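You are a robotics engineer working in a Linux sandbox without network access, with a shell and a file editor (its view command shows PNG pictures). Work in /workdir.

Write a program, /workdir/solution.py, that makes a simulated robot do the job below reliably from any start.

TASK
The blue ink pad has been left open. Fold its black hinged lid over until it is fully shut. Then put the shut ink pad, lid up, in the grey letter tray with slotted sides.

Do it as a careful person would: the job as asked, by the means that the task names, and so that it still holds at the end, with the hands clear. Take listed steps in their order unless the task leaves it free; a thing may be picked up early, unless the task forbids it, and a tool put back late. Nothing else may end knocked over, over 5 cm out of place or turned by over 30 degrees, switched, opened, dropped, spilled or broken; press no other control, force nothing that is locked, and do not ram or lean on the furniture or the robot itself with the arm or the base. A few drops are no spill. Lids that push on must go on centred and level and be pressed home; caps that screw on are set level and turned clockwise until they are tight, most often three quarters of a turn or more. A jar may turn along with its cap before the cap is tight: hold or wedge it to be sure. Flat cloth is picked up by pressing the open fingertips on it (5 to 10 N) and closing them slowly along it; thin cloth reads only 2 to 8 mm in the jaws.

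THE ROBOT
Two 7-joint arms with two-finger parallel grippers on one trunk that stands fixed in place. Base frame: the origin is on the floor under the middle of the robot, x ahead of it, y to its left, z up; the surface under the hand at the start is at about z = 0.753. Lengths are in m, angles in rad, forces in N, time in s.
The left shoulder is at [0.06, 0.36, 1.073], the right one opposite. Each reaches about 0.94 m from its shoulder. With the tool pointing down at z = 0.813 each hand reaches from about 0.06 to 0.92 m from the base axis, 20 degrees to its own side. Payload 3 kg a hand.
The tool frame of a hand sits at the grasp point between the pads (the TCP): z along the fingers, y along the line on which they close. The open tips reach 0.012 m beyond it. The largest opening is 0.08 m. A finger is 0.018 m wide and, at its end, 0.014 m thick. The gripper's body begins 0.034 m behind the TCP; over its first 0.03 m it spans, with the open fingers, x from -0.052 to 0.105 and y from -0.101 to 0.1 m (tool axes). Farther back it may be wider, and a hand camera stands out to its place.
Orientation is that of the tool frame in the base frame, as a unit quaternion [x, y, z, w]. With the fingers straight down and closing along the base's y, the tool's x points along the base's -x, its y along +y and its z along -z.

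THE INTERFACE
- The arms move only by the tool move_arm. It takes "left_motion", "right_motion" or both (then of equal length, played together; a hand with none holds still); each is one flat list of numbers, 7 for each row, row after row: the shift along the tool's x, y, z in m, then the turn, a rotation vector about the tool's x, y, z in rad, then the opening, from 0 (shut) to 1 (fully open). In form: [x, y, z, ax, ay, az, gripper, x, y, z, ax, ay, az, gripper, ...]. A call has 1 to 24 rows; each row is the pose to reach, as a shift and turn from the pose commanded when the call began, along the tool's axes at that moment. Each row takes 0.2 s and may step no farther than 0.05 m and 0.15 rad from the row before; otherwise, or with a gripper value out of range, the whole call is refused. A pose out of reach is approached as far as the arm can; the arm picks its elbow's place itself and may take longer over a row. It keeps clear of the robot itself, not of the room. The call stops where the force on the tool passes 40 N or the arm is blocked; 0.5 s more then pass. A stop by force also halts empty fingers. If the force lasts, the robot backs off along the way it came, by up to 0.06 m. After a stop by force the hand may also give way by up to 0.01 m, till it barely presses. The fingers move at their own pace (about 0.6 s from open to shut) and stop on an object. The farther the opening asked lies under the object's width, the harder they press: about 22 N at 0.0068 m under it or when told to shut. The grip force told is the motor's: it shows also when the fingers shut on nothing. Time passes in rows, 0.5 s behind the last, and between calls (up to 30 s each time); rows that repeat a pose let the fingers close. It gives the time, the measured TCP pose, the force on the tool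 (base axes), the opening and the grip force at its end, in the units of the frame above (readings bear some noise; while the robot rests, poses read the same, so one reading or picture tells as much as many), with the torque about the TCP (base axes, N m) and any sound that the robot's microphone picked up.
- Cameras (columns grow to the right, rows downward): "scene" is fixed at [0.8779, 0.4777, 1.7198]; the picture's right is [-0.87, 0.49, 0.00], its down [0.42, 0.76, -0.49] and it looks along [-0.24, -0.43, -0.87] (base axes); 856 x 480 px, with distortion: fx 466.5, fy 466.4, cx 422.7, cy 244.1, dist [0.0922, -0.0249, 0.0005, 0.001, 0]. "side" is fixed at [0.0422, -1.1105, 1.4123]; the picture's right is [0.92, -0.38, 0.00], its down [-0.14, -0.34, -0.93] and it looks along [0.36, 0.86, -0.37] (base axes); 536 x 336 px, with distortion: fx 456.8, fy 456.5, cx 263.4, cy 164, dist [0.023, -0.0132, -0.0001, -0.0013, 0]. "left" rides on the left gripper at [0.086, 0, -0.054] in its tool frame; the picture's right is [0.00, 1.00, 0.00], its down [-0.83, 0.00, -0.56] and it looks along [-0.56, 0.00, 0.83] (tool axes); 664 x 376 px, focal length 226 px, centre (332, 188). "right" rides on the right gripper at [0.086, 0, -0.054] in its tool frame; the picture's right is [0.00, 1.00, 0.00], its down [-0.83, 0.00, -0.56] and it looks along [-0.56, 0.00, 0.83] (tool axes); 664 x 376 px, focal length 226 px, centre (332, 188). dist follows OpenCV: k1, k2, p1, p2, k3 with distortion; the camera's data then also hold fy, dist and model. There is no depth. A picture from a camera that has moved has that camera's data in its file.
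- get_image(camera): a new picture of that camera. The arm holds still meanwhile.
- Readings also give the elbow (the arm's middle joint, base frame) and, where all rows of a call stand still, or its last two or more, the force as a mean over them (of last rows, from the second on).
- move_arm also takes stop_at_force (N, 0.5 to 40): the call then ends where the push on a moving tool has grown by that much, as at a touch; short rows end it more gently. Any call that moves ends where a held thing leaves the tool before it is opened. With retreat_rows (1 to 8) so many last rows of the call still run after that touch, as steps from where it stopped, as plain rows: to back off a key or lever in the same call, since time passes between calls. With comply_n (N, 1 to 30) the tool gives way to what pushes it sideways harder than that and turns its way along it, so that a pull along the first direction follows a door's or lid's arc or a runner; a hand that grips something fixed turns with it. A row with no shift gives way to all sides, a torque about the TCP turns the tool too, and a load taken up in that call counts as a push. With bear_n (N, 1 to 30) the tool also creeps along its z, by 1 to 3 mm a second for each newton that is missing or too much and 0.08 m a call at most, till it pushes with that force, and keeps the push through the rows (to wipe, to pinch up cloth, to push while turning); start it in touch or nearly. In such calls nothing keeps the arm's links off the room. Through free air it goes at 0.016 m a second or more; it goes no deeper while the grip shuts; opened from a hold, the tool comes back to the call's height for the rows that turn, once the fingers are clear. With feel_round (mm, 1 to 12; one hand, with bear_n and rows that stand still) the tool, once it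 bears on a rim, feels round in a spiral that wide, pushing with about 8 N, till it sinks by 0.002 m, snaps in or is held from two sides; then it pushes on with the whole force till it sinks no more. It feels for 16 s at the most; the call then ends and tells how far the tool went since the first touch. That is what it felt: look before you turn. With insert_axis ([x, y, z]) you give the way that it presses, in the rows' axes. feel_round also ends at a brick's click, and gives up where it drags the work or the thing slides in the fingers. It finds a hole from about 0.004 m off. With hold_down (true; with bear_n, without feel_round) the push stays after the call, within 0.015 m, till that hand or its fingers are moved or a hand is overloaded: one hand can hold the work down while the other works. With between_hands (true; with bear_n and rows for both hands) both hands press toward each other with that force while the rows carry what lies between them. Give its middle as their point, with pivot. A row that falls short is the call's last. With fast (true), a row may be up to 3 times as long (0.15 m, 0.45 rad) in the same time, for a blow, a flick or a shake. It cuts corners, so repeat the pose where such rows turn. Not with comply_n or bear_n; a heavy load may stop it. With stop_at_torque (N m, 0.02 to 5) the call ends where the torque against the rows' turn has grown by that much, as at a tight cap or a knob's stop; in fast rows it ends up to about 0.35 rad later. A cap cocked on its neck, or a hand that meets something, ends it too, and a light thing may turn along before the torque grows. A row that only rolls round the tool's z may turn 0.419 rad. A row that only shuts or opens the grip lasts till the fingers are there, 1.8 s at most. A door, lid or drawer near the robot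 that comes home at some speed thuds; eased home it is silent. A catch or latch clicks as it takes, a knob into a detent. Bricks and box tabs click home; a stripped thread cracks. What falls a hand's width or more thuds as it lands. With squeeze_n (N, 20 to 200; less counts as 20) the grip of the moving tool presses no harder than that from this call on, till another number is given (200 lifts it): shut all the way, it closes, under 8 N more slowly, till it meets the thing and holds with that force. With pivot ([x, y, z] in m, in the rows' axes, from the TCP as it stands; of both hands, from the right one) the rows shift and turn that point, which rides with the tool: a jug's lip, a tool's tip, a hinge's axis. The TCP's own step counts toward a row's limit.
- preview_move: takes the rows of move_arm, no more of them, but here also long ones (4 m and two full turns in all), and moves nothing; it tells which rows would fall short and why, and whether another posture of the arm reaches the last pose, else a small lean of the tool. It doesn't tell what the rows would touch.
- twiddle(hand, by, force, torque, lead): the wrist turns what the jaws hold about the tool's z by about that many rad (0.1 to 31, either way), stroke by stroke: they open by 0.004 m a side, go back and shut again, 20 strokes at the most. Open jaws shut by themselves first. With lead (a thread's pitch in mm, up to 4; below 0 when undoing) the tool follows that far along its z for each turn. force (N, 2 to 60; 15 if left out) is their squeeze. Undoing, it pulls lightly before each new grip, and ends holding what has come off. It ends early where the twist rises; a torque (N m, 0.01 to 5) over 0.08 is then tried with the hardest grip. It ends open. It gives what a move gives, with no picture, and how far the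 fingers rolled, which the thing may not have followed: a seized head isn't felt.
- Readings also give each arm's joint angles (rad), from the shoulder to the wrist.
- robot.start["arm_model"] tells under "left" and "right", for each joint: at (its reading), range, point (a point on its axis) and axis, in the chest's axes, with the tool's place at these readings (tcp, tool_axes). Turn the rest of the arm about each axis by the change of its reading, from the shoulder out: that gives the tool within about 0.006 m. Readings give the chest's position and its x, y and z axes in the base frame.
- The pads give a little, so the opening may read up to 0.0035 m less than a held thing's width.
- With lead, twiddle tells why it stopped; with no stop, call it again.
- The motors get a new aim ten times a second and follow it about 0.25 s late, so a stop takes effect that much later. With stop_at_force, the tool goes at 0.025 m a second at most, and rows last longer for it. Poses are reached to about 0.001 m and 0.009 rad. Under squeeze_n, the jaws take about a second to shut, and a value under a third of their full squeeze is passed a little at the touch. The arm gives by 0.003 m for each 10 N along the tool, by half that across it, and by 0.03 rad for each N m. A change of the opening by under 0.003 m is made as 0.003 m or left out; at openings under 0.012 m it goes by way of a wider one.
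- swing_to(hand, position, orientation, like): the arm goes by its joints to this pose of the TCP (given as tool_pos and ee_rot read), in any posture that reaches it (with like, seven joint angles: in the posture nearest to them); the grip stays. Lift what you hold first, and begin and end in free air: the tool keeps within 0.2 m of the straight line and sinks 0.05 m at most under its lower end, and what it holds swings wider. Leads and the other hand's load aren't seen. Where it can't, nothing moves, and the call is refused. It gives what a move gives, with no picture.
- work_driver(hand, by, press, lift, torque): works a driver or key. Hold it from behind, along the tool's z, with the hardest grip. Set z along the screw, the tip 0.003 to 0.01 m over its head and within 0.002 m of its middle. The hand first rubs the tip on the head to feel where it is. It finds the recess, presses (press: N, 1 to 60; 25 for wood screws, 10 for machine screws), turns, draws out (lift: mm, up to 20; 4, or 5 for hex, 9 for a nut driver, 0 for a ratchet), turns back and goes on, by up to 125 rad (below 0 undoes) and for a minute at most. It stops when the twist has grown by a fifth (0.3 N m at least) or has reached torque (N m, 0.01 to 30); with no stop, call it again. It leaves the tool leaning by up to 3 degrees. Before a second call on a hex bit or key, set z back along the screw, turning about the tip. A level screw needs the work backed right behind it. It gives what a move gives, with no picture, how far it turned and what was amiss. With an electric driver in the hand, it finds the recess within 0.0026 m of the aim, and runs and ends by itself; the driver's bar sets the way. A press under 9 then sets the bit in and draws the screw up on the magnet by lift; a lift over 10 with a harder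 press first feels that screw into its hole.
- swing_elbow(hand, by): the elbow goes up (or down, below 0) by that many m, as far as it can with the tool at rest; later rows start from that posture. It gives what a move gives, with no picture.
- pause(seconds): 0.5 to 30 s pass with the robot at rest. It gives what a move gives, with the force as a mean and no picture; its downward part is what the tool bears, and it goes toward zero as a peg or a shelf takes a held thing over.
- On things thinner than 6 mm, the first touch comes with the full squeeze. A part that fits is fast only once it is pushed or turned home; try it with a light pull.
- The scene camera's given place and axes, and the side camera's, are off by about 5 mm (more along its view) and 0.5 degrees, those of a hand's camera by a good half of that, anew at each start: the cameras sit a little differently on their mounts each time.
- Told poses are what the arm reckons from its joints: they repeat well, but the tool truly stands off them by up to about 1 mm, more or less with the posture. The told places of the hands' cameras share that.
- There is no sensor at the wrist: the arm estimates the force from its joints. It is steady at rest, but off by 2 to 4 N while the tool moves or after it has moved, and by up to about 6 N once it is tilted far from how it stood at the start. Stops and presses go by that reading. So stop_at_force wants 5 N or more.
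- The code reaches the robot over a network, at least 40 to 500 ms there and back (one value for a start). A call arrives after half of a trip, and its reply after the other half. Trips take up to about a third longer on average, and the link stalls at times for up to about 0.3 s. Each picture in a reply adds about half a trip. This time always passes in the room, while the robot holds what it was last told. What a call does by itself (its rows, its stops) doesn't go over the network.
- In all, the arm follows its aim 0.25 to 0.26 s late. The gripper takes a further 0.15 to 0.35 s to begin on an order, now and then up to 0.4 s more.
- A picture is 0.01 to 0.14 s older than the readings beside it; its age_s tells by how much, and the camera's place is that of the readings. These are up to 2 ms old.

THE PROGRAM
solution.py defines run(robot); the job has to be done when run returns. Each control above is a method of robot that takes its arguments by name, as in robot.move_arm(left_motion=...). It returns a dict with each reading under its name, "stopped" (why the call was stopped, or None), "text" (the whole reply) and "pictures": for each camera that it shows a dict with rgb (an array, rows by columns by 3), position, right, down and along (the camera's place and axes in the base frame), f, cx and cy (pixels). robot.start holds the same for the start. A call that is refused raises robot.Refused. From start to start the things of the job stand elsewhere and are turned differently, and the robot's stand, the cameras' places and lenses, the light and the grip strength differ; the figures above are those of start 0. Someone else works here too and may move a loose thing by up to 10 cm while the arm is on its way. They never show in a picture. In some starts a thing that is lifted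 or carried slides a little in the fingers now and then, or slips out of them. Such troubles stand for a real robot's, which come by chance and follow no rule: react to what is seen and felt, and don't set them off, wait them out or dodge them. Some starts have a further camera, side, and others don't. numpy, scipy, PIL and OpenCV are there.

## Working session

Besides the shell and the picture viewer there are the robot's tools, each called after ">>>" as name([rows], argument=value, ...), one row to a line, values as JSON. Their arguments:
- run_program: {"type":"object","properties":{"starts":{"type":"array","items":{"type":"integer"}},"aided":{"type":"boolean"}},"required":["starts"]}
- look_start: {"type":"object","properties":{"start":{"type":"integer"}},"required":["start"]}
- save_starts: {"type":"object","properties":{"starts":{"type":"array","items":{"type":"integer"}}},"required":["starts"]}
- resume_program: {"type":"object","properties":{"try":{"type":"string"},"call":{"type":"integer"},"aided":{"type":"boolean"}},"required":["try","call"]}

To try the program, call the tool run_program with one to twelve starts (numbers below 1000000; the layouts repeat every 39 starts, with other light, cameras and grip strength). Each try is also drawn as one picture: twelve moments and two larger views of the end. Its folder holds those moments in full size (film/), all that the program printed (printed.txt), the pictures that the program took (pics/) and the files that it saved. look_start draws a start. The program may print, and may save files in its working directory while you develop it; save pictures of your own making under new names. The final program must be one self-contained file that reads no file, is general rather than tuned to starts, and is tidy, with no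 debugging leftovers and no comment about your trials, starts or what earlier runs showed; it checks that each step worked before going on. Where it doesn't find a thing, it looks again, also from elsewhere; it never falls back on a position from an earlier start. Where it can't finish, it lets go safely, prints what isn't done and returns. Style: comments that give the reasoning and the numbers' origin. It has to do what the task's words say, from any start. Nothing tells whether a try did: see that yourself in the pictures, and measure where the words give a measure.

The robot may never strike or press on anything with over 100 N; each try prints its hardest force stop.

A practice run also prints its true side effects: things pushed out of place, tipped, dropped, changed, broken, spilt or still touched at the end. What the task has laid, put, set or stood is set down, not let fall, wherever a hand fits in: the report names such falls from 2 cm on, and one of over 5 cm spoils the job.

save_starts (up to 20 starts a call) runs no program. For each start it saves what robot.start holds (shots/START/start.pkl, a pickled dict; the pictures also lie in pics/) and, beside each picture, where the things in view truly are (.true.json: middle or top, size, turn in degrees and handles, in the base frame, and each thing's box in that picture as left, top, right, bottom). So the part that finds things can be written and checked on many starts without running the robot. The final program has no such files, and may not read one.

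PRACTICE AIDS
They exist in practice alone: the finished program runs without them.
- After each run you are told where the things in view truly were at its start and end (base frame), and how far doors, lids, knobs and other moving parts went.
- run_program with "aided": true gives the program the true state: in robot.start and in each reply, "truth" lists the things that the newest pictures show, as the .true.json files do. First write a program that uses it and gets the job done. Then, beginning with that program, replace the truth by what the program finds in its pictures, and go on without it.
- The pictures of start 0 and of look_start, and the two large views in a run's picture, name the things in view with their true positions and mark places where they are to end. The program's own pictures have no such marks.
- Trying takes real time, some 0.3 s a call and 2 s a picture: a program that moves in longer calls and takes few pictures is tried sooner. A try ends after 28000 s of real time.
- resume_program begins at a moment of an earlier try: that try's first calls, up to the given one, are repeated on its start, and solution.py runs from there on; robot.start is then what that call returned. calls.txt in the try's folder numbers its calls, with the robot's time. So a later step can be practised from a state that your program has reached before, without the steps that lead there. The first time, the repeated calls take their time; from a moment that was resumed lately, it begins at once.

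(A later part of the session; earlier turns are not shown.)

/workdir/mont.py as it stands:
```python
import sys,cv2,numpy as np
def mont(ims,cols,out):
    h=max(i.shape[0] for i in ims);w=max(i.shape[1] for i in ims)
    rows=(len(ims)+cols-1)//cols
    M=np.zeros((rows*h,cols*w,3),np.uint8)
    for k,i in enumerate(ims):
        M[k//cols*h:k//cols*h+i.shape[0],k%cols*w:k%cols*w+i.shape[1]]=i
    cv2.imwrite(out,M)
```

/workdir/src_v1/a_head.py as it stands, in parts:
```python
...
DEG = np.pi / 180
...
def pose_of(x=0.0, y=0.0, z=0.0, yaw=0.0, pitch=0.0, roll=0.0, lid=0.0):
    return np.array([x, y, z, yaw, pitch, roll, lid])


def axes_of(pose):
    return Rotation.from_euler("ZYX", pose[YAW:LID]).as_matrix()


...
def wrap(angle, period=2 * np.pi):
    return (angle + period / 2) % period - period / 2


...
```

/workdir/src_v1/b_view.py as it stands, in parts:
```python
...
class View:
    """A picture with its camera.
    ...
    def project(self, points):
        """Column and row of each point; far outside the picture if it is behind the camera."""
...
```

```bash
cd /workdir && cat src/e_job.py
```

```text
# ---------------------------------------------------------------------------
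# The job
# ---------------------------------------------------------------------------

# The pad is gripped with the hand tilted. That reaches 0.08 m farther than fingers
# straight down, which the tray needs; it also lifts the camera over the tray's walls
# and points it straight down at the pad.
GRIP_TILT = 33 * DEG
GRIP_HEIGHT = TIP * np.cos(GRIP_TILT) + FINGER_HALF * np.sin(GRIP_TILT) + 0.0015

# At that tilt, the corners of what hangs below the tray's rim, seen from above as
# (towards the camera, sideways) from the TCP: the pad, the hand's body, the block on its back.
HAND_OUTLINE = np.array([(ahead, side * aside) for side in (-1, 1) for ahead, aside in
                         ((0.055, 0.036), (0.004, 0.101), (-0.061, 0.101), (-0.089, 0.019))])

# A true outline scores 0.4 to 0.7; wood grain and shadows stay under 0.25.
FOUND = 0.3
TRAY_FOUND = 0.4            # a crosswise fit of the tray can score 0.37

# The part of the desk that the arms reach, as a circle.
WORK_MIDDLE, WORK_RADIUS = (0.65, 0.0), 0.55

# Heights over the grip pose: the fingertips 0.01 m over the lid, and the pad's underside
# clear of the 0.08 m high stamp and the tray's rim.
HOVER, CARRY = SHUT_TOP + 0.009, 0.105

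# Three rounds of looking and acting do the job when nothing goes wrong; each slip costs another.
ROUNDS = 40


def room_in_tray(tray, middle, yaw, outline):
    """The least gap between an outline so placed and the tray's walls; below 0 outside."""
    points = middle[:3] + outline @ [heading(yaw), heading(yaw + np.pi / 2)]
    local = (points - tray[:3]) @ axes_of(tray)
    return np.min(TRAY_SIZE / 2 - TRAY_WALL - abs(local[:, :2]))


def lid_pusher(pad, angle, yaw, overlap=0.012):
    """The pose of upright, shut fingers that push the lid, at this angle, from behind.
    While it leans back, its edge rides on their side; past upright, their tips ride on
    its back. Either way they reach past the edge by the overlap."""
    back = heading(pad[YAW] + np.pi / 2)
    along, outward = UP * np.sin(angle) - back * np.cos(angle), UP * np.cos(angle) + back * np.sin(angle)
    edge = pad[:3] + HINGE[1] * back + HINGE[2] * UP + LID_LENGTH * along + LID_DEPTH * outward
    tips = edge - overlap * (UP if angle > np.pi / 2 else along)
    tips[2] = max(tips[2], pad[Z] + 0.004)
    return hand_at(tips + FINGER_HALF * back + TIP * UP, yaw, 0)


class Job:
    def __init__(self, robot):
        self.robot = robot
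        self.arms = [Arm(robot, "left"), Arm(robot, "right")]
        self.desk = DESK_GUESS
        self.tray = None
        self.pad = None
        self.hint = None            # where to look for the pad first
        self.false_alarms = 0
        self.latched = False
        self.set_down = False       # the pad was let go at rest on the tray's floor
        pictures = robot.start["pictures"]
        self.first_views = ([arm.look(pictures.get(arm.name)) for arm in self.arms]
                            + [View(pictures["scene"]) if "scene" in pictures else self.scene()])

    def scene(self):
        return View(self.robot.get_image(camera="scene")["pictures"]["scene"])

    def on_desk(self, place):
        return np.r_[place[:2], self.desk]

    # -- Choosing and moving a hand ------------------------------------------

    def choose(self, options):
        """Of (arm, poses, cost) take the least strained, and clear the other arm away.
        Changing arms takes time, so it counts as a strain."""
        costs = [arm.strain(*hands) + cost + 1.5 * (arm is not self.arm) for arm, hands, cost in options]
        if np.isinf(min(costs)):
            raise Setback("neither arm reaches the place")
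        self.arm, hands, _ = options[np.argmin(costs)]
        self.make_room(hands[0])
        return hands

    def make_room(self, place):
        """Fold the idle arm up, swung outwards till it is two hands' widths from place."""
        idle = self.other(self.arm)
        for swing in idle.side * np.arange(0, 80, 15) * DEG:
            rest = hand_at(idle.shoulder + 0.33 * heading(swing) + 0.08 * UP, swing + np.pi, 0)
            if apart(rest, place) > 0.45:
                break
        if idle.hand[Z] < rest[Z] - 0.02 or apart(idle.hand, place) < min(apart(rest, place), 0.45) - 0.04:
            idle.travel(rest, self.desk + TRAVEL_HEIGHT + 0.04)

    def other(self, arm):
        return self.arms[arm is self.arms[0]]

    def look_at(self, place, distance=0.25):
        """A view of a place on the desk from above."""
        place = self.on_desk(place)
        sight = np.array([-0.375, 0.0, 0.927])      # tool axes: mid-picture, above the fingers
        options = []
        for arm, tilt, turn in product(self.arms, (15 * DEG, GRIP_TILT), np.arange(-4, 4) * np.pi / 4):
            hand = hand_at(place, arm.hand[YAW] + turn, tilt)
            hand[:3] -= tool_axes(hand) @ (CAMERA + distance * sight)
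            options.append((arm, [hand], np.linalg.norm((arm.unwound(hand) - arm.hand)[3:])))
        hand, = self.choose(options)
        self.arm.jaws = 1.0
        self.arm.travel(hand, self.desk + TRAVEL_HEIGHT)
        return self.arm.look()

    def views_over(self, places, distance=0.25):
        """(place, view) for the given places, then for a grid over the whole work area."""
        grid = product((0.4, 0.6, 0.8), (-0.35, 0.0, 0.3))
        for source in (places, grid):
            for place in source:
                try:
                    yield self.on_desk(place), self.look_at(place, distance)
                except Setback:
                    continue

    # -- Finding things ------------------------------------------------------

    def find_tray(self):
        """The scene camera is too coarsely placed to set the pad down by; it only
        helps to pick the tray out."""
        fits = search_tray(self.first_views, self.on_desk(WORK_MIDDLE), WORK_RADIUS)
        self.tray, score = best_of(fits[:-1])
        if score < TRAY_FOUND:
            self.seek_tray([best_of(fits)[0]] if fits else [])

    def seek_tray(self, places):
        for place, view in self.views_over(places, 0.33):
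            self.tray, score = best_of(search_tray([view], place, 0.25))
            if score > TRAY_FOUND:
                return
        raise Stuck("the letter tray was not found")

    def pad_places(self):
        """Likely places of the pad, the cheapest to come by first."""
        if self.hint is not None:
            yield self.hint
        views = self.first_views if self.hint is None else [self.arm.look(), self.scene()]
        looks = [(FELT_TOP, FELT_SIZE, FELT_EDGE, like_felt), (SHUT_TOP, PAD_SIZE, BLACK_EDGE, like_lid)]
        for top, *look in looks[::-1 if self.latched else 1]:
            middle = self.on_desk(WORK_MIDDLE) + top * UP
            for _, x, y, _ in find_rectangles(views, middle, WORK_RADIUS, 0.004, *look, 3):
                yield x, y

    def find_pad(self):
        for place, view in self.views_over(self.pad_places()):
            # The inside of an open lid looks much like a shut pad, so the felt goes first.
            pad, score = search_open_pad(view, place, 0.16)
            if score > FOUND:
                self.latched = False
                break
            pad, score = search_shut_pad(view, place, 0.16)
            if pad is not None and self.pad is not None:
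                # The outline does not show the hinge's side; it is where it was last seen.
                pad[YAW] = self.pad[YAW] + wrap(pad[YAW] - self.pad[YAW], np.pi)
            if score > FOUND:
                break
            if pad is not None and not self.latched:
                spread = pose_of(0.008, 0.008, 0.005, 5 * DEG, lid=15 * DEG)
                pad, score = best_of(fit_open_pad(view, pad + pose_of(yaw=flip, lid=35 * DEG), spread)
                                     for flip in (0, np.pi))
                if score > FOUND:
                    break
        else:
            raise Stuck("the ink pad was not found")
        if self.pad is None:
            self.desk = pad[Z]
        elif apart(pad, self.pad) > 0.008:
            self.false_alarms = 0
        self.pad = self.hint = pad

    def confirm_pad(self, slack):
        """Check from where the hand is that nobody has moved the pad, and refine its pose."""
        view = self.arm.look()
        spread = pose_of(slack / 2, slack / 2, 0.004, 3 * DEG)
        if self.pad[LID] > 0:
            pad, score = fit_open_pad(view, self.pad, spread + pose_of(lid=slack / 2 / LID_LENGTH))
        else:
            pad, score = fit_shut_pad(view, self.pad, spread)
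        if score > FOUND and apart(pad, self.pad) < slack:
            self.pad = self.hint = pad
        elif self.false_alarms < 2:
            # After two alarms with the pad found unmoved, it is the view that is poor.
            self.false_alarms += 1
            raise Setback("the ink pad is not where it was")

    def pad_in_tray(self):
        corners = np.array(list(product((-0.5, 0.5), repeat=2))) * PAD_SIZE
        return room_in_tray(self.tray, self.pad, self.pad[YAW], corners) > -0.01

    # -- Shutting the lid ----------------------------------------------------

    def fold_lid(self):
        pad, options = self.pad, []
        back = heading(pad[YAW] + np.pi / 2)
        upright = np.pi / 2
        # The fingers push with a flat flank. The camera's is better, as the pad stays in sight.
        for arm, (turn, cost) in product(self.arms, ((-np.pi / 2, 0), (np.pi / 2, 1))):
            behind = lid_pusher(pad, max(pad[LID], upright), pad[YAW] + turn, 0.02)
            behind[:3] += 0.018 * back
            above = hand_at(np.r_[behind[:2], pad[Z] + TRAVEL_HEIGHT], behind[YAW], cost * 20 * DEG)
            options.append((arm, [above, behind, lid_pusher(pad, 0, behind[YAW])], cost))
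        above, behind, _ = self.choose(options)
        arm, yaw = self.arm, behind[YAW]

        arm.jaws = PUSHING
        arm.travel(above, self.desk + TRAVEL_HEIGHT)
        self.confirm_pad(0.008)
        if not arm.move(behind, step=0.004, stop_at_force=8) and arm.hand[Z] > behind[Z] + 0.008:
            raise Setback("the fingers met something behind the lid")

        if pad[LID] > upright:
            # The edge sticks to the rubber, so a level push would only shove the light pad
            # along. The fingers climb more than the edge has to, and lift it by friction.
            arm.move(lid_pusher(pad, pad[LID], yaw, 0.02), lid_pusher(pad, upright, yaw, 0.009),
                     step=0.008)
            self.pad = pad + pose_of(*-0.004 * back, lid=upright + 4 * DEG - pad[LID])
            self.confirm_pad(0.014)

        # The catch begins to resist at 3 degrees; the last 18 are left to a slow touch.
        arm.clicked = False
        arm.move(*(lid_pusher(self.pad, angle, yaw) for angle in np.linspace(82, 18, 9) * DEG),
                 step=0.012, stop_at_force=10)
        shut = lid_pusher(self.pad, 0, yaw)
        if apart(arm.hand, shut) > 0.015:
            raise Setback("the lid resisted on the way")
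        self.press_home(shut)

    def press_lid(self):
        """For a lid that lies down but is not known to have clicked shut."""
        shut, = self.choose([(arm, [lid_pusher(self.pad, 0, self.pad[YAW] + turn)], 0)
                             for arm in self.arms for turn in (-np.pi / 2, np.pi / 2)])
        self.arm.jaws, self.arm.clicked = PUSHING, False
        self.arm.travel(raised(shut, 0.025), self.desk + TRAVEL_HEIGHT)
        self.press_home(shut)

    def press_home(self, shut):
        """Press near the free edge, harder and harder, till the catch takes (25 N at most)."""
        arm = self.arm
        if not arm.creep(raised(shut, -0.012)):
            raise Setback("the fingers missed the lid")
        for force in (10, 17, 24, 30):
            if not arm.clicked:
                arm.stay(6, bear_n=force)
        # A lid that bears the whole press lying flat, with no click, was home already.
        self.latched = arm.clicked or (arm.force[2] > 20 and abs(arm.hand[Z] - shut[Z]) < 0.006)

    # -- Moving the pad ------------------------------------------------------

    def tray_spot(self, arm):
        """Where this arm can set the pad down with its hand clear of the walls, or None.
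        Room beyond 0.03 m is worth nothing, so then the arm stays less stretched."""
        tray, spots = self.tray, []
        axes = axes_of(tray)
        for quarter, x, y in product(range(4), np.linspace(-0.06, 0.06, 41), np.linspace(-0.06, 0.06, 21)):
            hand = hand_at(tray[:3] + axes @ (x, y, TRAY_FLOOR + GRIP_HEIGHT),
                           tray[YAW] + quarter * np.pi / 2, GRIP_TILT)
            room = room_in_tray(tray, hand, hand[YAW], HAND_OUTLINE)
            if room > 0.003 and np.isfinite(arm.strain(hand, raised(hand, CARRY), reach=FULL_REACH)):
                spots.append((hand, min(room, 0.03) - 0.1 * arm.stretch(hand)))
        return best_of(spots)[0]

    def grip_on(self, pad, yaw):
        """The grip on the pad's long sides whose yaw is nearest the given one."""
        return hand_at(pad[:3] + GRIP_HEIGHT * UP, yaw + wrap(pad[YAW] - yaw, np.pi), GRIP_TILT)

    def relay_spot(self):
        """A bare place on the desk where this arm can leave the pad for the other,
        turned so that the other's tilted hand reaches it best."""
        giver, taker = self.arm, self.other(self.arm)
        line = np.arange(-0.3, 0.3, 0.004)
        cells = self.pad[:3] + np.dstack([*np.meshgrid(line, line), np.zeros((len(line),) * 2)])
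        local = (cells - self.pad[:3]) @ axes_of(self.pad)
        bare = np.all(abs(local[..., :2]) < PAD_SIZE / 2 + 0.015, -1)
        for view in (*self.first_views, giver.look(), self.scene()):
            bare |= bare_desk(view, cells)
        # Pad and open fingers cover a square of 0.15 m.
        clutter = ndimage.uniform_filter(1.0 - bare, 38, mode="constant", cval=1)
        spots = []
        for place, cluttered in zip(cells[::5, ::5].reshape(-1, 3), clutter[::5, ::5].ravel()):
            taken = hand_at(place + GRIP_HEIGHT * UP, bearing(place - taker.shoulder), GRIP_TILT)
            for given in (taken, taken + (0, 0, 0, np.pi, 0)):
                strain = (giver.strain(given, raised(given, CARRY))
                          + taker.strain(taken, reach=EASY_REACH - 0.03))
                if np.isfinite(strain):
                    spots.append((given, -3 * cluttered - apart(place, self.pad) - 0.03 * strain))
        if not spots:
            raise Stuck("no place on the desk is in reach of both arms")
        return best_of(spots)[0]

    def pick_up(self, grip):
        arm = self.arm
        arm.jaws = 1.0
        arm.travel(raised(grip, HOVER), self.desk + TRAVEL_HEIGHT)
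        # The jaws have 4 mm to spare on each side, so aim by a look from right above the lid.
        self.confirm_pad(0.01)
        grip = self.grip_on(self.pad, grip[YAW])
        arm.move(raised(grip, HOVER - 0.005), step=0.005)
        if not arm.move(grip, step=0.0012, stop_at_force=6):
            if arm.hand[Z] > grip[Z] + 0.004:
                raise Setback("a finger came down on something")
            arm.move(raised(arm.hand, 0.001))
        arm.set_jaws(0.0)
        if not arm.holds_pad():
            raise Setback("the jaws did not close on the ink pad")
        self.set_down = False
        self.carry(raised(grip, CARRY), step=0.015)
        if self.sag(arm.look()) > 0.007:
            # Half of the fingers' hold is gone; that would not last the way.
            self.put_down(grip)
            raise Setback("the ink pad slid in the fingers")

    def carry(self, *hands, **options):
        """Move with the pad. False if stopped by a touch."""
        free = self.arm.move(*hands, **options)
        self.hint = self.arm.hand
        if not self.arm.holds_pad():
            raise Setback("the ink pad slipped out of the fingers")
        return free

    def held_pad(self, view):
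        """The pad's pose in the fingers. It can have slid down or along, or swivelled."""
        hand = self.arm.hand
        gripped = pose_of(*hand[:2], hand[Z] - GRIP_HEIGHT, hand[YAW])
        pad, score = best_of(fit([view], shut_model, gripped - pose_of(z=drop),
                                 pose_of(0.004, 0.004, 0.004, 1 * DEG, 5 * DEG)) for drop in (0, 0.008))
        return pad if score > FOUND else gripped

    def sag(self, view):
        """How much lower than when it was gripped the held pad's lowest edge hangs."""
        pad = self.held_pad(view)
        return self.arm.hand[Z] - GRIP_HEIGHT - pad[Z] + abs(np.sin(pad[PITCH])) * PAD_SIZE[0] / 2

    def put_down(self, spot):
        """Lower the pad till it rests, and only then let go."""
        arm = self.arm
        # A pad that has slid can hang up to the whole grip height lower.
        self.carry(raised(spot, GRIP_HEIGHT + 0.004), step=0.005, stop_at_force=7)
        for _ in range(4):
            touched = not self.carry(raised(spot, -0.008), step=0.001, stop_at_force=5)
            # A stop that comes early is a rest only if the pad is seen to hang that much lower.
            gap = arm.hand[Z] - spot[Z]
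            if not touched or gap < 0.005 or gap - self.sag(arm.look()) < 0.005:
                break
        else:
            raise Setback("something is in the way of setting the ink pad down")
        arm.set_jaws(1.0)
        arm.move(raised(arm.hand, HOVER), step=0.008)

    def put_in_tray(self, spot):
        arm = self.arm
        for _ in range(3):
            self.make_room(spot)
            self.carry(raised(spot, CARRY), step=0.025)
            view = arm.look()
            held = shut_box(self.held_pad(view))
            view.hide([held._replace(half=held.half + 0.003)])
            tray, score = fit_tray(view, self.tray, 0.012)
            if score < 0.5:         # a fit that is off by one slot scores up to 0.47
                tray, score = best_of([(tray, score + 0.05),
                                       *search_tray([view], self.on_desk(self.tray), 0.12)])
            if score > FOUND:
                self.tray = tray
            spot = self.tray_spot(arm)
            if spot is None or score < FOUND:
                raise Setback("the letter tray is not where it was")
            if apart(spot, arm.hand) < 0.03:
                break
        self.carry(raised(spot, TRAY_RIM + 0.01), step=0.015)
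        self.put_down(spot)
        self.set_down = True

    def move_pad(self):
        spots = {arm: self.tray_spot(arm) for arm in self.arms}
        if all(spot is None for spot in spots.values()):
            self.seek_tray([self.tray])
            if all(self.tray_spot(arm) is None for arm in self.arms):
                raise Stuck("neither arm reaches into the letter tray")
            return
        grips = [self.grip_on(self.pad, self.pad[YAW] + flip) for flip in (0, np.pi)]
        grip, _ = self.choose([(arm, [grip, raised(grip, CARRY)], 10 * (spots[arm] is None))
                               for arm in self.arms for grip in grips])
        spot = spots[self.arm]
        relay = self.relay_spot() if spot is None else None
        try:
            self.pick_up(grip)
            if relay is None:
                self.put_in_tray(spot)
            else:
                self.carry(raised(relay, CARRY), step=0.025)
                self.put_down(relay)
        finally:
            if self.arm.holds_pad():
                # Whatever went wrong, the place it came from is known to take it.
                above = raised(grip, CARRY)
                self.carry(raised(self.arm.hand, above[Z] - self.arm.hand[Z]), above, step=0.02)
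                self.put_down(grip)

    # -- The whole -----------------------------------------------------------

    def next_step(self):
        """Look at the pad and do what it needs next. True once it needs nothing."""
        self.find_pad()
        if self.tray is None:
            self.find_tray()
        if self.pad[LID] > 0:
            self.fold_lid()
        elif not self.latched:
            self.press_lid()
        elif self.set_down and self.pad_in_tray():
            return True
        else:
            self.move_pad()
        self.false_alarms = 0
        return False

    def clear_hand(self):
        """Let go, and lift the hand straight out of the work."""
        arm = self.arm
        if arm.jaws == 0:
            arm.set_jaws(1.0)
        arm.move(raised(arm.hand, max(self.desk + TRAVEL_HEIGHT - arm.hand[Z], 0)), step=0.02)

    def work(self):
        for _ in range(ROUNDS):
            try:
                if self.next_step():
                    return
            except (Setback, self.robot.Refused) as trouble:
                print(f"Looking again: {trouble}.")
                self.clear_hand()
        raise Stuck("too many steps went wrong")


def run(robot):
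    job = Job(robot)
    try:
        job.work()
        print("Done: the ink pad lies shut, lid up, in the letter tray.")
    except Stuck as reason:
        job.clear_hand()
        undone = "the ink pad is not set down in the tray"
        print(f"Not done: {'' if job.latched else 'the lid is not shut and '}{undone}; {reason}.")
```

```bash
cd /workdir && cat devwrap.py dev.py sm.py lg.sh show.py t5.py
```

```text
# ---- development logging
import pickle as _pk, traceback as _tb
_run=run
ROUNDS=14
def run(robot):
    f=open('out.txt','w'); LOG=[]; T={}; G=globals(); cur={}
    def P(*a): print(*a,file=f,flush=True)
    def fp(p): return 'None' if p is None else '(%.4f %.4f %.4f '%tuple(p[:3])+' '.join('%.1f'%(x/DEG) for x in p[3:])+')'
    def upd(r):
        for t in r.get('truth',[]) or []:
            if not (t['name']=='letter tray' and 'top' not in t): T[t['name']]=t
    def ts():
        if 'ink pad' not in T: return ''
        p=T['ink pad']; return f"TRUE {p['centre'][:2]} z{p['foot_top_z'][0]} y{p['yaw']} t{p['tilt']} lid{T.get('ink pad lid',{}).get('now')}"
    class Rb:
        Refused=robot.Refused; start=robot.start
        def __getattr__(s,n):
            def call(**k):
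                r=getattr(robot,n)(**k); upd(r); cur['n']=cur.get('n',0)+1
                if n=='get_image':
                    c=k['camera']; a=cur.get('last',robot.start)
                    LOG.append(dict(n=cur['n'],cam=c,pic=r['pictures'][c],truth=dict(T),by=[x.name for x in _tb.extract_stack()][-6:-1],tool=(np.array(a[c+'_tool_pos']),Rotation.from_quat(a[c+'_ee_rot']).as_matrix(),a[c+'_opening']) if c in('left','right') else None))
                    P(cur['n'],'PIC',len(LOG)-1,c,ts())
                elif 'time' in r:
                    cur['last']=r; h=k.get('hand') or ('left' if 'left_motion' in k else 'right')
                    P(cur['n'],r['time'],n[:5],h[0],r[h+'_tool_pos'],'F',r[h+'_contact_force'],r[h+'_opening'],'q',r[h+'_joint angles'],[x[:70] for x in r['text'].split('chest axes')[1].split('\n')[1:]])
                return r
            return call
    def spy(name):
        o=G[name]
        def w(*a,**k):
            r=o(*a,**k); by=_tb.extract_stack()[-2].name
            if by!='<genexpr>': P('   *',name,by,[(fp(p),round(float(s),2)) for p,s in (r if isinstance(r,list) else [r])])
            return r
        G[name]=w
    for n in ('search_open_pad','search_shut_pad','search_tray','fit_open_pad','fit_shut_pad','fit_tray'): spy(n)
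    def spym(name):
        o=getattr(Job,name)
        def w(s,*a,**k):
            P('>>',name)
            try: r=o(s,*a,**k)
            except Exception as e: P('!!',name,repr(e)[:150]); raise
            if r is not None: P('<<',name,fp(r) if np.ndim(r)==1 and len(r)>3 else np.round(r,4).tolist())
            return r
        setattr(Job,name,w)
    for n in ('fold_lid','press_lid','pick_up','put_down','put_in_tray','relay_spot','tray_spot','sag','find_tray','route','drag_pad','draw_tray'):
        if hasattr(Job,n): spym(n)
    upd(robot.start)
    try: _run(Rb())
    finally: _pk.dump((robot.start,LOG),open('log.pkl','wb')); P('END',ts())
import glob,pickle,sys,time
exec(''.join(open(f).read() for f in sorted(glob.glob('/workdir/src/*.py'))))
from mont import mont
np.set_printoptions(suppress=True,precision=2,linewidth=170)
def truepad(T):
    P=T['ink pad']; return pose_of(*P['centre'][:2],P['foot_top_z'][0],P['yaw']*DEG,lid=T['ink pad lid']['now']*DEG)
def draw(pic,view,model,pose,img=None,col=(0,255,0)):
    if img is None: img=np.ascontiguousarray((255*(pic['rgb'][...,::-1]/255.)**.55).astype(np.uint8))
    e=model(pose,view.eye)
    for a,b in view.project(e.ends[e.shown]):
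        a,b=a+(b-a)*.25,b+(a-b)*.25
        cv2.line(img,tuple(np.int32(a*16).tolist()),tuple(np.int32(b*16).tolist()),col,1,cv2.LINE_AA,4)
    return img
import sys,glob,re
# one line per try: truth at each picture, with fit scores and setbacks
for d in sum([sorted(glob.glob('runs/'+g)) for g in sys.argv[1:]],[]):
    o=[]
    for l in open(d+'/out.txt'):
        m=re.search(r'PIC (\d+) (\w)\w* TRUE \[(.*), (.*)\] z(\S+) y(\S+) t(\S+) lid(\S+)',l)
        if m: T=[float(x) for x in m.groups()[2:]]; o.append(f'| {m[1]}{m[2]} L{T[5]:.0f}')
        elif '*' in l and 'pad' in l.split()[1]:
            m=re.search(r"\('\(([^)]*)\)', ([\d.]+)\)",l)
            if m and (float(m[2])>.2 or 'confirm' in l): q=[float(x) for x in m[1].split()]; o.append('%s%.2f(%.0f,%.0f)'%(l.split()[1].split('_')[1][0],float(m[2]),1000*((q[0]-T[0])**2+(q[1]-T[1])**2)**.5,1000*(q[2]-T[2])))
        elif l.startswith('!!'): o.append('!!'+l.split("'")[1][-18:])
        elif l.startswith('>>') and l.split()[1] in('press_lid','relay_spot','pick_up','put_down'): o.append(l.split()[1].upper())
    print(d[5:],' '.join(o).replace('0.','.'))
#!/bin/bash
# lg.sh run from to : compact log
sed -n "${2:-1},${3:-999}p" /workdir/runs/$1/out.txt | sed -E "s/ q \[[^]]*\]//; s/ \[\]$//; s/ 0\.0 0\.0 0\.0\)/)/g; s/ 0\.0 0\.0 / /g; s/move_ //; s/[(]'[(]/(/g; s/[)]', /) /g; s/stopped in row ([0-9]+) \([a-z ]*\): the/STOP\1/" | cut -c1-150
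from dev import *
# show.py out run:idx ...   draws true pad outline
ims=[]
for a in sys.argv[2:]:
    r,ii=a.split(':'); st,L=pickle.load(open(glob.glob(f'runs/{r}/log.pkl')[0],'rb'))
    for i in ii.split(','):
        e=L[int(i)]; v=View(e['pic'])
        img=np.ascontiguousarray((255*(e['pic']['rgb'][...,::-1]/255.)**.6).astype(np.uint8))
        img=cv2.resize(img,(664,376))
        cv2.putText(img,f'{r} {i}',(5,20),0,0.6,(0,0,255),2); ims.append(img)
while len(ims)%2: ims.append(ims[0]*0)
cv2.imwrite('v/'+sys.argv[1]+'.png',np.vstack([np.hstack(ims[i:i+2]) for i in range(0,len(ims),2)]))
from dev import *
class FakeRobot:
    def __init__(s,st): s.start=st
def arm_for(st,c): 
    a=Arm(FakeRobot(st),c); a.look(st['pictures'][c]); return a
def look(a,e):
    a.hand=np.r_[e['tool'][0],0,0]; a.axes=e['tool'][1]; a.opening=e['tool'][2]; return a.look(e['pic'])
def entries(run):
    st,L=pickle.load(open(f'{run}/log.pkl','rb')); A={c:arm_for(st,c) for c in('left','right')}
    for i,e in enumerate(L):
        if e['cam'] in A: yield i,e,look(A[e['cam']],e)
if __name__=='__main__':
  for run in sum([sorted(glob.glob('runs/'+g)) for g in sys.argv[1:]],[]):
    R={}
    for i,e,v in entries(run):
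        if i>24 or 'ink pad' not in e['truth']: break
        t=truepad(e['truth'])
        if abs(t[LID])<0.01: p,s=fit_shut_pad(v,t,pose_of(.005,.005,.004,3*DEG)); k='shut'
        elif t[LID]>1: p,s=fit([v],open_model,t,pose_of(.005,.005,.006,3*DEG,lid=5*DEG)); k='open'
        else: continue
        if s>0.3: R.setdefault((e['cam'],k,'near' if np.linalg.norm(v.eye-t[:3])<0.2 else 'far'),[]).append([*(p-t)[:3]@e['tool'][1]*1000,(p-t)[2]*1000,(p-t)[LID]/DEG,s])
    for k,r in R.items(): print(run,k,len(r),np.mean(r,0))
```

```bash
cd /workdir && ls runs | tail -30; cat shots/0/*scene*.true.json 2>/dev/null | head -50; ls shots/0 shots/0/pics
```

```text
006_start6
007_start11
008_start23
009_start1
009_start14
009_start4
009_start5
010_start1
010_start14
010_start4
010_start5
011_start1
011_start14
011_start5
012_start1
012_start14
012_start3
012_start6
013_start0
013_start10
013_start11
013_start12
013_start13
013_start15
013_start16
013_start2
013_start4
013_start7
013_start8
013_start9
shots/0:
pics
start.pkl

shots/0/pics:
000_left.json
000_left.png
000_left.true.json
000_right.json
000_right.png
000_right.true.json
000_scene.json
000_scene.png
000_scene.true.json
000_side.json
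000_side.png
000_side.true.json
```

View /workdir/start0/pics/000_scene.png

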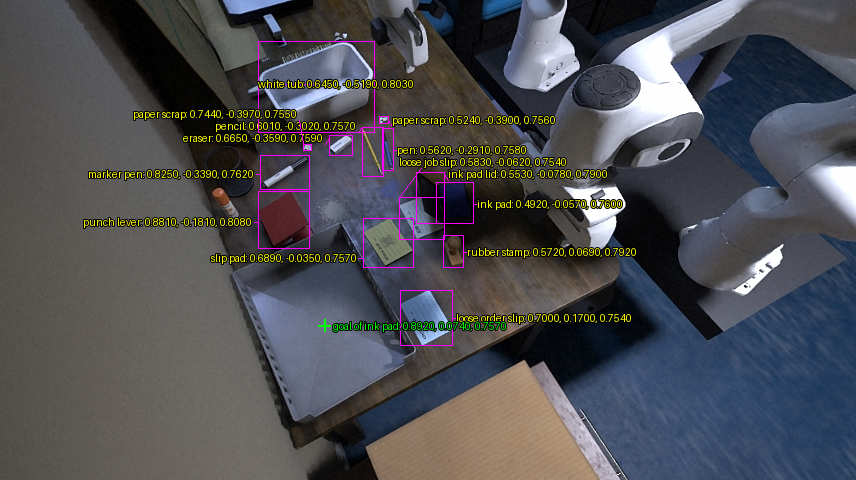

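```bash
cd /workdir && python3 - <<'E'
import json,glob,numpy as np
print(json.dumps(json.load(open('shots/0/pics/000_scene.true.json')))[:2600])
E
```

```text
{"time_s": 0.0, "things": [{"name": "ink pad lid", "centre": [0.553, -0.078, 0.79], "handles": [[0.57, -0.084, 0.82]], "moves": "turns", "axis": [0.33, 0.94, 0.0], "pivot": [0.527, -0.069, 0.763], "now": 125.2, "shut_open": [0.0, 178.0], "box": [416, 172, 444, 223]}, {"name": "ink pad", "centre": [0.492, -0.057, 0.76], "size": [0.11, 0.072, 0.014], "yaw": -109.0, "tilt": 0, "foot_top_z": [0.753, 0.767], "box": [436, 182, 473, 223]}, {"name": "letter tray", "top": [0.892, 0.074, 0.757], "size": [0.24, 0.33], "yaw": -179.0}, {"name": "pen", "centre": [0.562, -0.291, 0.758], "size": [0.142, 0.012, 0.01], "yaw": -107.0, "tilt": 0, "foot_top_z": [0.753, 0.763], "box": [382, 128, 393, 170]}, {"name": "pencil", "centre": [0.601, -0.302, 0.757], "size": [0.172, 0.008, 0.008], "yaw": -98.0, "tilt": 0, "foot_top_z": [0.753, 0.761], "box": [362, 127, 383, 176]}, {"name": "paper scrap", "centre": [0.524, -0.39, 0.756], "size": [0.03, 0.024, 0.007], "yaw": 178.0, "tilt": 5, "foot_top_z": [0.751, 0.761], "box": [379, 116, 388, 123]}, {"name": "rubber stamp", "centre": [0.572, 0.069, 0.792], "size": [0.062, 0.032, 0.078], "yaw": -102.0, "tilt": 0, "foot_top_z": [0.753, 0.831], "handles": [[0.572, 0.069, 0.814]], "box": [443, 235, 463, 267]}, {"name": "eraser", "centre": [0.665, -0.359, 0.759], "size": [0.062, 0.022, 0.012], "yaw": -162.0, "tilt": 0, "foot_top_z": [0.753, 0.765], "box": [329, 135, 352, 155]}, {"name": "white tub", "centre": [0.645, -0.519, 0.803], "size": [0.27, 0.17, 0.1], "yaw": -178.0, "tilt": 0, "foot_top_z": [0.753, 0.853], "box": [258, 41, 374, 132]}, {"name": "loose order slip", "centre": [0.7, 0.17, 0.754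], "corners": [[0.663, 0.118, 0.753], [0.737, 0.117, 0.753], [0.738, 0.222, 0.753], [0.664, 0.223, 0.753]], "top_z": 0.754, "own_corners": [[0.664, 0.223, 0.753], [0.663, 0.118, 0.753], [0.737, 0.117, 0.753], [0.738, 0.222, 0.753]], "lies_open": 1.0, "box": [400, 290, 452, 345]}, {"name": "loose job slip", "centre": [0.583, -0.062, 0.754], "corners": [[0.617, -0.117, 0.753], [0.624, -0.012, 0.753], [0.55, -0.007, 0.753], [0.543, -0.112, 0.753]], "top_z": 0.754, "own_corners": [[0.55, -0.007, 0.753], [0.543, -0.112, 0.753], [0.617, -0.117, 0.753], [0.624, -0.012, 0.753]], "lies_open": 1.0, "box": [399, 197, 444, 239]}, {"name": "paper scrap", "centre": [0.744, -0.397, 0.755], "size": [0.022, 0.026, 0.006], "yaw": -142.0, "tilt": 9, "foot_top_z": [0.749, 0.76], "box": [303, 144, 311, 150]}, {"name": "marker pen", "centre": [0.825, -0.339, 0.762], "size": [0.135, 0.02, 0.018], "yaw": -167.0, "tilt": 0, "foot_top_z": [0.753, 0.771], "box": [260, 155
```

```bash
cd /workdir && cat t8.py; python3 sm.py '013_*'
```

```text
from t5 import *
import json
from multiprocessing import Pool
def tt(T): return pose_of(*T['top'][:2],T['top'][2]-0.004,T['yaw']*DEG)
def err(p,t): return '(%4.0f %4.0f %3.0f %4.0f)'%(*(p-t)[:3]@axes_of(t)*1000,wrap(p[3]-t[3])/DEG)
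def one(s):
    S=pickle.load(open(f'shots/{s}/start.pkl','rb'))
    t=tt([t for f in glob.glob(f'shots/{s}/pics/*.true.json') for t in (lambda j: j if isinstance(j,list) else j['things'])(json.load(open(f))) if t['name']=='letter tray' and 'top' in t][0])
    j=Job(FakeRobot(S)); t0=time.process_time()
    F=search_tray(j.first_views,np.r_[WORK_MIDDLE,t[2]-0.002],WORK_RADIUS)
    return f'{s} '+' '.join(err(p,t)+'%.2f'%c for p,c in F)+' %.1fs'%(time.process_time()-t0)
if __name__=='__main__':
    cv2.setNumThreads(1)
    with Pool(2) as P: print('\n'.join(P.map(one,eval(sys.argv[1]))))
    for run in ('runs/011_start1','runs/011_start5'):
      for i,e,v in list(entries(run))[-2:]:
        t=tt(e['truth']['letter tray']); b=shut_box(truepad(e['truth'])); v.hide([b._replace(half=b.half+.003)]); print([err(p,t)+'%.2f'%c for p,c in search_tray([v],t[:3],0.12)+[fit_tray(v,t+pose_of(*axes_of(t)[:,1]*d),0.005) for d in(-.024,0,.024)]])
013_start0 | 0l L125 o.57(1,1) | 1l L125 o.75(1,0) | 2l L93 o.62(1,-1) | 3l L-0 s.64(0,2) PICK_UP | 4l L-0 s.53(2,1) | 5l L0 | 6l L0 PUT_DOWN | 7l L-0 s.63(2,1)
013_start10 | 0l L125 o.64(2,-9) | 1l L125 o.65(2,-5) | 2l L97 o.61(1,-1) | 3l L-0 s.44(2,-0) PICK_UP | 4l L-0 s.53(1,1) | 5l L0 | 6l L0 PUT_DOWN | 7l L-0 | 8l L0 | 9l L0 | 10l L-0 !!g the ink pad down !!g the ink pad down PUT_DOWN | 11l L0 | 12l L0 | 13l L0 | 14l L0 !!g the ink pad down | 15l L-0 s.62(1,1) PICK_UP | 16l L-0 s.59(0,1) | 17l L0 | 18l L0 PUT_DOWN | 19l L-0 s.64(1,-1)
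013_start11 | 0l L125 o.60(1,-6) | 1l L125 o.63(2,-6) | 2l L97 o.47(5,-2) | 3l L-0 s.56(1,2) PICK_UP | 4l L-0 s.67(1,0) | 5l L0 | 6l L-0 PUT_DOWN | 7l L-0 s.67(0,-0)
013_start12 | 0l L125 o.57(0,-1) | 1l L125 o.69(0,0) | 2l L92 o.63(1,-1) | 3l L-0 s.61(1,1) PICK_UP | 4l L-0 s.65(1,0) | 5l L0 | 6l L-0 PUT_DOWN | 7l L-0 s.66(1,0)
013_start13 | 0r L125 o.59(1,-8) | 1r L125 o.48(5,-5) | 2r L95 o.78(1,-9) | 3r L-0 s.53(1,1) RELAY_SPOT | 4r L-0 | 5s L-0 PICK_UP | 6r L-0 s.67(1,-0) | 7r L0 PUT_DOWN | 8r L-0 s.48(1,5) PICK_UP | 9l L-0 s.11(66,1) !!s not where it was | 10l L-0 s.24(4,0) | 11l L-0 | 12s L-0 | 13l L-0 s.38(1,4) RELAY_SPOT | 14r L-0 | 15s L-0 PICK_UP | 16r L-0 s.67(1,-1) | 17r L0 PUT_DOWN | 18r L-0 s.46(1,5) PICK_UP | 19l L-0 s.60(2,0) | 20l L0 | 21l L0 PUT_DOWN | 22l L-0 s.61(2,1)
013_start15 | 0r L125 o.53(1,-3) | 1r L125 o.73(1,-1) | 2r L94 o.58(1,-1) | 3r L-0 s.49(1,1) RELAY_SPOT | 4r L-0 | 5s L-0 PICK_UP | 6r L-0 s.66(1,0) | 7r L0 PUT_DOWN | 8r L-0 s.42(1,6) PICK_UP | 9l L-0 s.06(93,9) !!s not where it was | 10l L-0 s.29(1,1) | 11l L-0 | 12s L-0 | 13l L-0 s.51(2,3) PICK_UP | 14l L-0 s.65(1,0) | 15l L0 | 16l L0 PUT_DOWN | 17l L-0 s.62(2,-1)
013_start16 | 0r L125 o.64(2,-3) | 1r L125 o.69(1,-1) | 2r L93 o.52(1,-2) | 3r L-0 s.55(1,1) PICK_UP | 4r L-0 s.54(1,2) | 5r L0 | 6r L0 PUT_DOWN | 7r L-0 | 8r L-0 | 9r L-0 | 10r L-0 !!g the ink pad down !!g the ink pad down | 11r L-0 s.64(1,1) PICK_UP | 12r L-0 s.64(1,1) !! down on something | 13r L-0 s.56(1,3) PICK_UP | 14r L-0 s.63(1,2) !! down on something | 15r L-0 s.58(1,4) PICK_UP | 16r L-0 s.68(1,1) !! down on something | 17r L-0 s.58(1,2) PICK_UP | 18r L-0 s.63(1,1) !! down on something | 19r L-0 s.56(1,4) PICK_UP | 20r L-0 s.67(1,1) !! down on something | 21r L-0 s.53(1,2) PICK_UP | 22r L-0 s.67(1,1) !! down on something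 | 23r L-0 s.56(1,5) PICK_UP | 24r L-0 s.68(1,1) !! down on something | 25r L-0 s.54(1,3) PICK_UP | 26r L-0 s.69(1,1) !! down on something | 27r L-0 s.57(1,3) PICK_UP | 28r L-0 s.67(1,1) !! down on something | 29r L-0 s.56(1,2) PICK_UP | 30r L-0 s.63(1,2) !! down on something | 31r L-0 s.58(1,4) PICK_UP | 32r L-0 s.70(1,1) !! down on something | 33r L-0 s.52(1,5) PICK_UP | 34r L-0 s.68(1,1) !! down on something
013_start2 | 0l L125 o.57(2,-2) | 1l L125 o.75(2,-1) | 2l L93 o.62(1,-1) | 3l L-0 s.57(2,0) PICK_UP | 4l L-0 s.66(2,1) | 5l L0 | 6l L0 PUT_DOWN | 7l L-0 s.66(1,1)
013_start4 | 0l L125 o.60(0,-3) | 1l L125 o.77(3,-1) | 2l L92 o.78(1,-4) | 3l L-0 s.56(1,2) PICK_UP | 4l L-0 s.49(0,1) | 5l L0 PUT_DOWN | 6l L0 !!lid in the fingers | 7l L-0 o.32(146,-0) | 8l L-0 o.01(148,-2) !!s not where it was | 9l L-0 s.72(1,-2) PRESS_LID | 10l L-0 o.24(114,-2) s.55(1,2) PICK_UP | 11l L-0 s.50(0,1) | 12l L0 | 13l L0 PUT_DOWN | 14l L-0 s.67(1,0)
013_start7 | 0l L125 o.57(2,-2) | 1l L125 o.73(1,-2) | 2l L93 o.58(2,-2) | 3l L-0 s.54(1,2) PICK_UP | 4l L-0 s.56(1,-1) | 5l L0 | 6l L-0 PUT_DOWN | 7l L-0 s.65(1,-1)
013_start8 | 0l L125 o.59(1,0) | 1l L125 o.80(3,2) | 2l L94 o.81(1,-1) | 3l L-0 s.65(1,2) PICK_UP | 4l L-0 s.53(1,1) | 5l L0 | 6l L0 PUT_DOWN | 7l L-0 s.67(1,-0)
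013_start9 | 0l L125 o.62(1,-2) | 1l L125 o.75(1,0) | 2l L92 o.57(2,-1) | 3l L-0 s.56(2,2) PICK_UP | 4l L-0 s.69(2,1) | 5l L0 !!out of the fingers | 6l L-0 s.60(2,3) PICK_UP | 7l L-0 s.68(2,1) | 8l L0 !!out of the fingers | 9l L-0 s.56(2,0) PICK_UP | 10l L-0 s.55(2,1) !! down on something | 11l L-0 s.68(1,0) PICK_UP | 12l L-0 s.55(2,0) !!out of the fingers | 13l L-0 s.69(1,-0) PICK_UP | 14l L-0 s.61(2,2) !! down on something | 15l L-0 s.66(1,-0) PICK_UP | 16l L-0 s.60(2,1) !! down on something | 17l L-0 s.67(1,-0) PICK_UP | 18l L-0 s.54(2,1) !! down on something | 19l L-0 s.68(2,-0) PICK_UP | 20l L-0 s.60(2,1) !! down on something | 21l L-0 s.70(1,-0) PICK_UP | 22l L-0 s.56(3,2) !! down on something | 23l L-0 s.69(2,0) PICK_UP | 24l L-0 s.59(2,0) !! down on something | 25l L-0 s.70(1,-0) PICK_UP | 26l L-0 s.58(2,0) !! down on something | 27l L-0 s.68(1,0) PICK_UP | 28l L-0 s.53(3,2) !! down on something | 29l L-0 s.69(1,0) PICK_UP | 30l L-0 s.59(2,0) !! down on something
```

```bash
cd /workdir && cat > lay.py <<'E'
from dev import *
import json
def things(s):
    T={}
    for f in glob.glob(f'shots/{s}/pics/*.true.json'):
        for t in json.load(open(f))['things']:
            if t['name']=='letter tray' and 'top' not in t: continue
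            T[t['name']]=t
    return T
if __name__=='__main__':
  for s in range(28):
    T=things(s); tr=T['letter tray']; tp=pose_of(*tr['top'],tr['yaw']*DEG); A=axes_of(tp)
    def L(n):
        if n not in T: return '   -   '
        t=T[n]; l=(np.array(t['centre'])-tp[:3])@A
        return '%s(%.2f %.2f|%4.0f)'%(n.split()[-1][:5] if n!='slip pad' else 'slip',l[0],l[1],wrap(t.get('yaw',0)*DEG-tp[3])/DEG)
    print(s,'tray(%.2f %.2f %.0f)'%(*tr['top'][:2],tr['yaw']),'padW(%.2f %.2f)'%tuple(T['ink pad']['centre'][:2]),*[L(n) for n in ('ink pad','rubber stamp','slip pad','punch lever','white tub')])
  print({n for s in range(28) for n in things(s)}); print(things(0)['slip pad'],things(0)['punch lever'])
E
python3 lay.py
```

```text
0 tray(0.89 0.07 -179) padW(0.49 -0.06) pad(0.40 0.12|  70) stamp(0.32 -0.00|  77) slip(0.20 0.11|  92) lever(0.02 0.25| 179) tub(0.26 0.59|   1)
1 tray(0.92 0.23 -136) padW(0.71 -0.16) pad(0.42 0.14| -58) stamp(0.32 0.00|  77) slip(0.20 0.11|  92)    -       -   
2 tray(0.85 0.12 -175) padW(0.39 -0.10) pad(0.48 0.18|  66) stamp(0.32 -0.00|  77) slip(0.21 0.10|  92) lever(0.02 0.25| 175) tub(0.26 0.59|   1)
3 tray(0.93 0.12 176) padW(0.39 -0.11) pad(0.53 0.26|  24) stamp(0.32 0.00|  77) slip(0.20 0.11|  92)    -    tub(0.26 0.59|   1)
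4 tray(0.86 0.14 -173) padW(0.28 -0.05) pad(0.60 0.12| 127) stamp(0.32 -0.00|  77) slip(0.21 0.10|  92) lever(0.02 0.25| 173) tub(0.26 0.59|   1)
5 tray(0.87 0.18 -173) padW(0.41 -0.15) pad(0.50 0.27|-178) stamp(0.32 0.00|  77) slip(0.20 0.11|  92)    -    tub(0.26 0.59|   1)
6 tray(0.94 0.32 -139) padW(0.72 -0.22) pad(0.52 0.27|-170) stamp(0.32 -0.00|  77) slip(0.20 0.10|  92)    -       -   
7 tray(0.86 0.22 -170) padW(0.39 -0.14) pad(0.52 0.28|  60) stamp(0.32 -0.00|  77) slip(0.21 0.10|  92) lever(0.02 0.25| 170) tub(0.27 0.58|   1)
8 tray(0.90 0.09 -171) padW(0.42 -0.16) pad(0.51 0.18| 129) stamp(0.32 -0.00|  77) slip(0.21 0.10|  92)    -    tub(0.26 0.59|   1)
9 tray(0.86 0.16 179) padW(0.35 -0.20) pad(0.50 0.37| -16) stamp(0.31 0.09|  81) slip(0.19 0.19|  96) lever(-0.01 0.32|-179) tub(0.21 0.67|   5)
10 tray(0.88 0.16 -175) padW(0.42 -0.17) pad(0.49 0.28| -50) stamp(0.32 -0.00|  77) slip(0.21 0.10|  92)    -    tub(0.26 0.59|   1)
11 tray(0.85 0.08 -174) padW(0.30 -0.16) pad(0.58 0.18| -98) stamp(0.32 -0.00|  77) slip(0.21 0.10|  92) lever(0.02 0.25| 174) tub(0.26 0.59|   1)
12 tray(0.85 0.16 -171) padW(0.39 -0.03) pad(0.49 0.12|  95) stamp(0.32 -0.00|  77) slip(0.20 0.10|  92)    -    tub(0.26 0.59|   1)
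13 tray(0.94 0.31 -136) padW(0.67 -0.21) pad(0.56 0.18|-104) stamp(0.32 -0.00|  77)    -       -       -   
14 tray(0.83 0.34 -133) padW(0.57 -0.21) pad(0.58 0.19| 163) stamp(0.32 -0.00|  77) slip(0.21 0.10|  92)    -       -   
15 tray(0.94 0.31 -137) padW(0.60 -0.17) pad(0.57 0.12|  65) stamp(0.32 0.00|  77)    -       -       -   
16 tray(0.90 -0.07 176) padW(0.41 -0.34) pad(0.47 0.31|  14) stamp(0.32 0.00|  77) slip(0.21 0.11|  92)    -    tub(0.26 0.59|   1)
17 tray(0.84 0.12 -176) padW(0.29 -0.12) pad(0.56 0.20|-107) stamp(0.32 0.00|  77) slip(0.20 0.11|  92)    -    tub(0.26 0.59|   1)
18 tray(0.87 0.13 -175) padW(0.35 -0.13) pad(0.54 0.22| 169) stamp(0.32 -0.00|  77) slip(0.20 0.10|  92)    -    tub(0.26 0.59|   1)
19 tray(0.92 0.13 178) padW(0.46 -0.07) pad(0.46 0.22|  26) stamp(0.32 -0.00|  77) slip(0.20 0.10|  92)    -    tub(0.26 0.59|   1)
20 tray(0.86 0.03 -179) padW(0.37 -0.09) pad(0.50 0.11|  -1) stamp(0.32 -0.00|  77) slip(0.20 0.10|  92) lever(0.02 0.25| 179) tub(0.26 0.59|   1)
21 tray(0.85 0.08 -178) padW(0.36 -0.11) pad(0.50 0.17|-177) stamp(0.32 -0.00|  77) slip(0.20 0.10|  92) lever(0.02 0.26| 178) tub(0.26 0.59|   1)
22 tray(0.85 0.22 -170) padW(0.37 -0.18) pad(0.55 0.30| 173) stamp(0.32 -0.00|  77) slip(0.21 0.10|  92)    -    tub(0.26 0.59|   1)
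23 tray(0.85 0.14 -2) padW(0.41 -0.11) pad(-0.43 -0.27| -66) stamp(-0.31 -0.08| -99) slip(-0.18 -0.18| -84)    -    tub(-0.21 -0.67|-175)
24 tray(0.87 0.06 -175) padW(0.48 -0.13) pad(0.41 0.16|  88) stamp(0.32 -0.00|  77) slip(0.20 0.10|  92)    -    tub(0.26 0.59|   1)
25 tray(0.90 0.06 -179) padW(0.43 -0.11) pad(0.47 0.16| -84) stamp(0.32 -0.00|  77) slip(0.21 0.10|  92)    -    tub(0.27 0.59|   1)
26 tray(0.86 0.23 -170) padW(0.35 -0.12) pad(0.55 0.25|-141) stamp(0.32 -0.00|  77) slip(0.21 0.10|  92)    -    tub(0.26 0.59|   1)
27 tray(0.83 0.31 -137) padW(0.65 -0.24) pad(0.51 0.28|-173) stamp(0.32 0.00|  77) slip(0.20 0.11|  92)    -       -   
{'white tub', 'pen', 'loose job slip', 'ink pad', 'paper scrap', 'rubber stamp', 'slip pad', 'letter tray', 'ink pad lid', 'punch pins', 'hand brush', 'hole punch', 'box lid', 'pencil', 'marker pen', 'punch lever', 'loose order slip', 'eraser'}
{'name': 'slip pad', 'centre': [0.689, -0.035, 0.757], 'size': [0.105, 0.074, 0.008], 'yaw': -87.0, 'tilt': 0, 'foot_top_z': [0.753, 0.761], 'box': [173, 187, 240, 221]} {'name': 'punch lever', 'centre': [0.881, -0.181, 0.808], 'handles': [[0.851, -0.181, 0.818]], 'moves': 'turns', 'axis': [0.01, -1.0, 0.0], 'pivot': [0.918, -0.181, 0.788], 'now': -0.0, 'shut_open': [0.0, 17.0], 'box': [123, 277, 178, 291]}
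```

```bash
cd /workdir && cat > t12.py <<'E'
from lay import *
from t5 import *
rows=[]
for s in range(0,28,2):
    S=pickle.load(open(f'shots/{s}/start.pkl','rb')); T=things(s); c=np.array(T['rubber stamp']['centre'])
    col=[]
    for cam in ('left','right','scene'):
        v=View(S['pictures'][cam]); u=v.project(c)
        im=cv2.getRectSubPix(np.ascontiguousarray(S['pictures'][cam]['rgb'][...,::-1]),(64,64),tuple(np.clip(u,0,2000).tolist()))
        im=(255*(im/255.)**.7).astype(np.uint8)
        col.append(cv2.resize(im,(160,160),interpolation=cv2.INTER_CUBIC))
    rows.append(np.vstack(col))
cv2.imwrite('v/a.png',np.vstack([np.hstack(rows[:7]),np.hstack(rows[7:])]))
E
python3 t12.py
```

```text
(no output)
```

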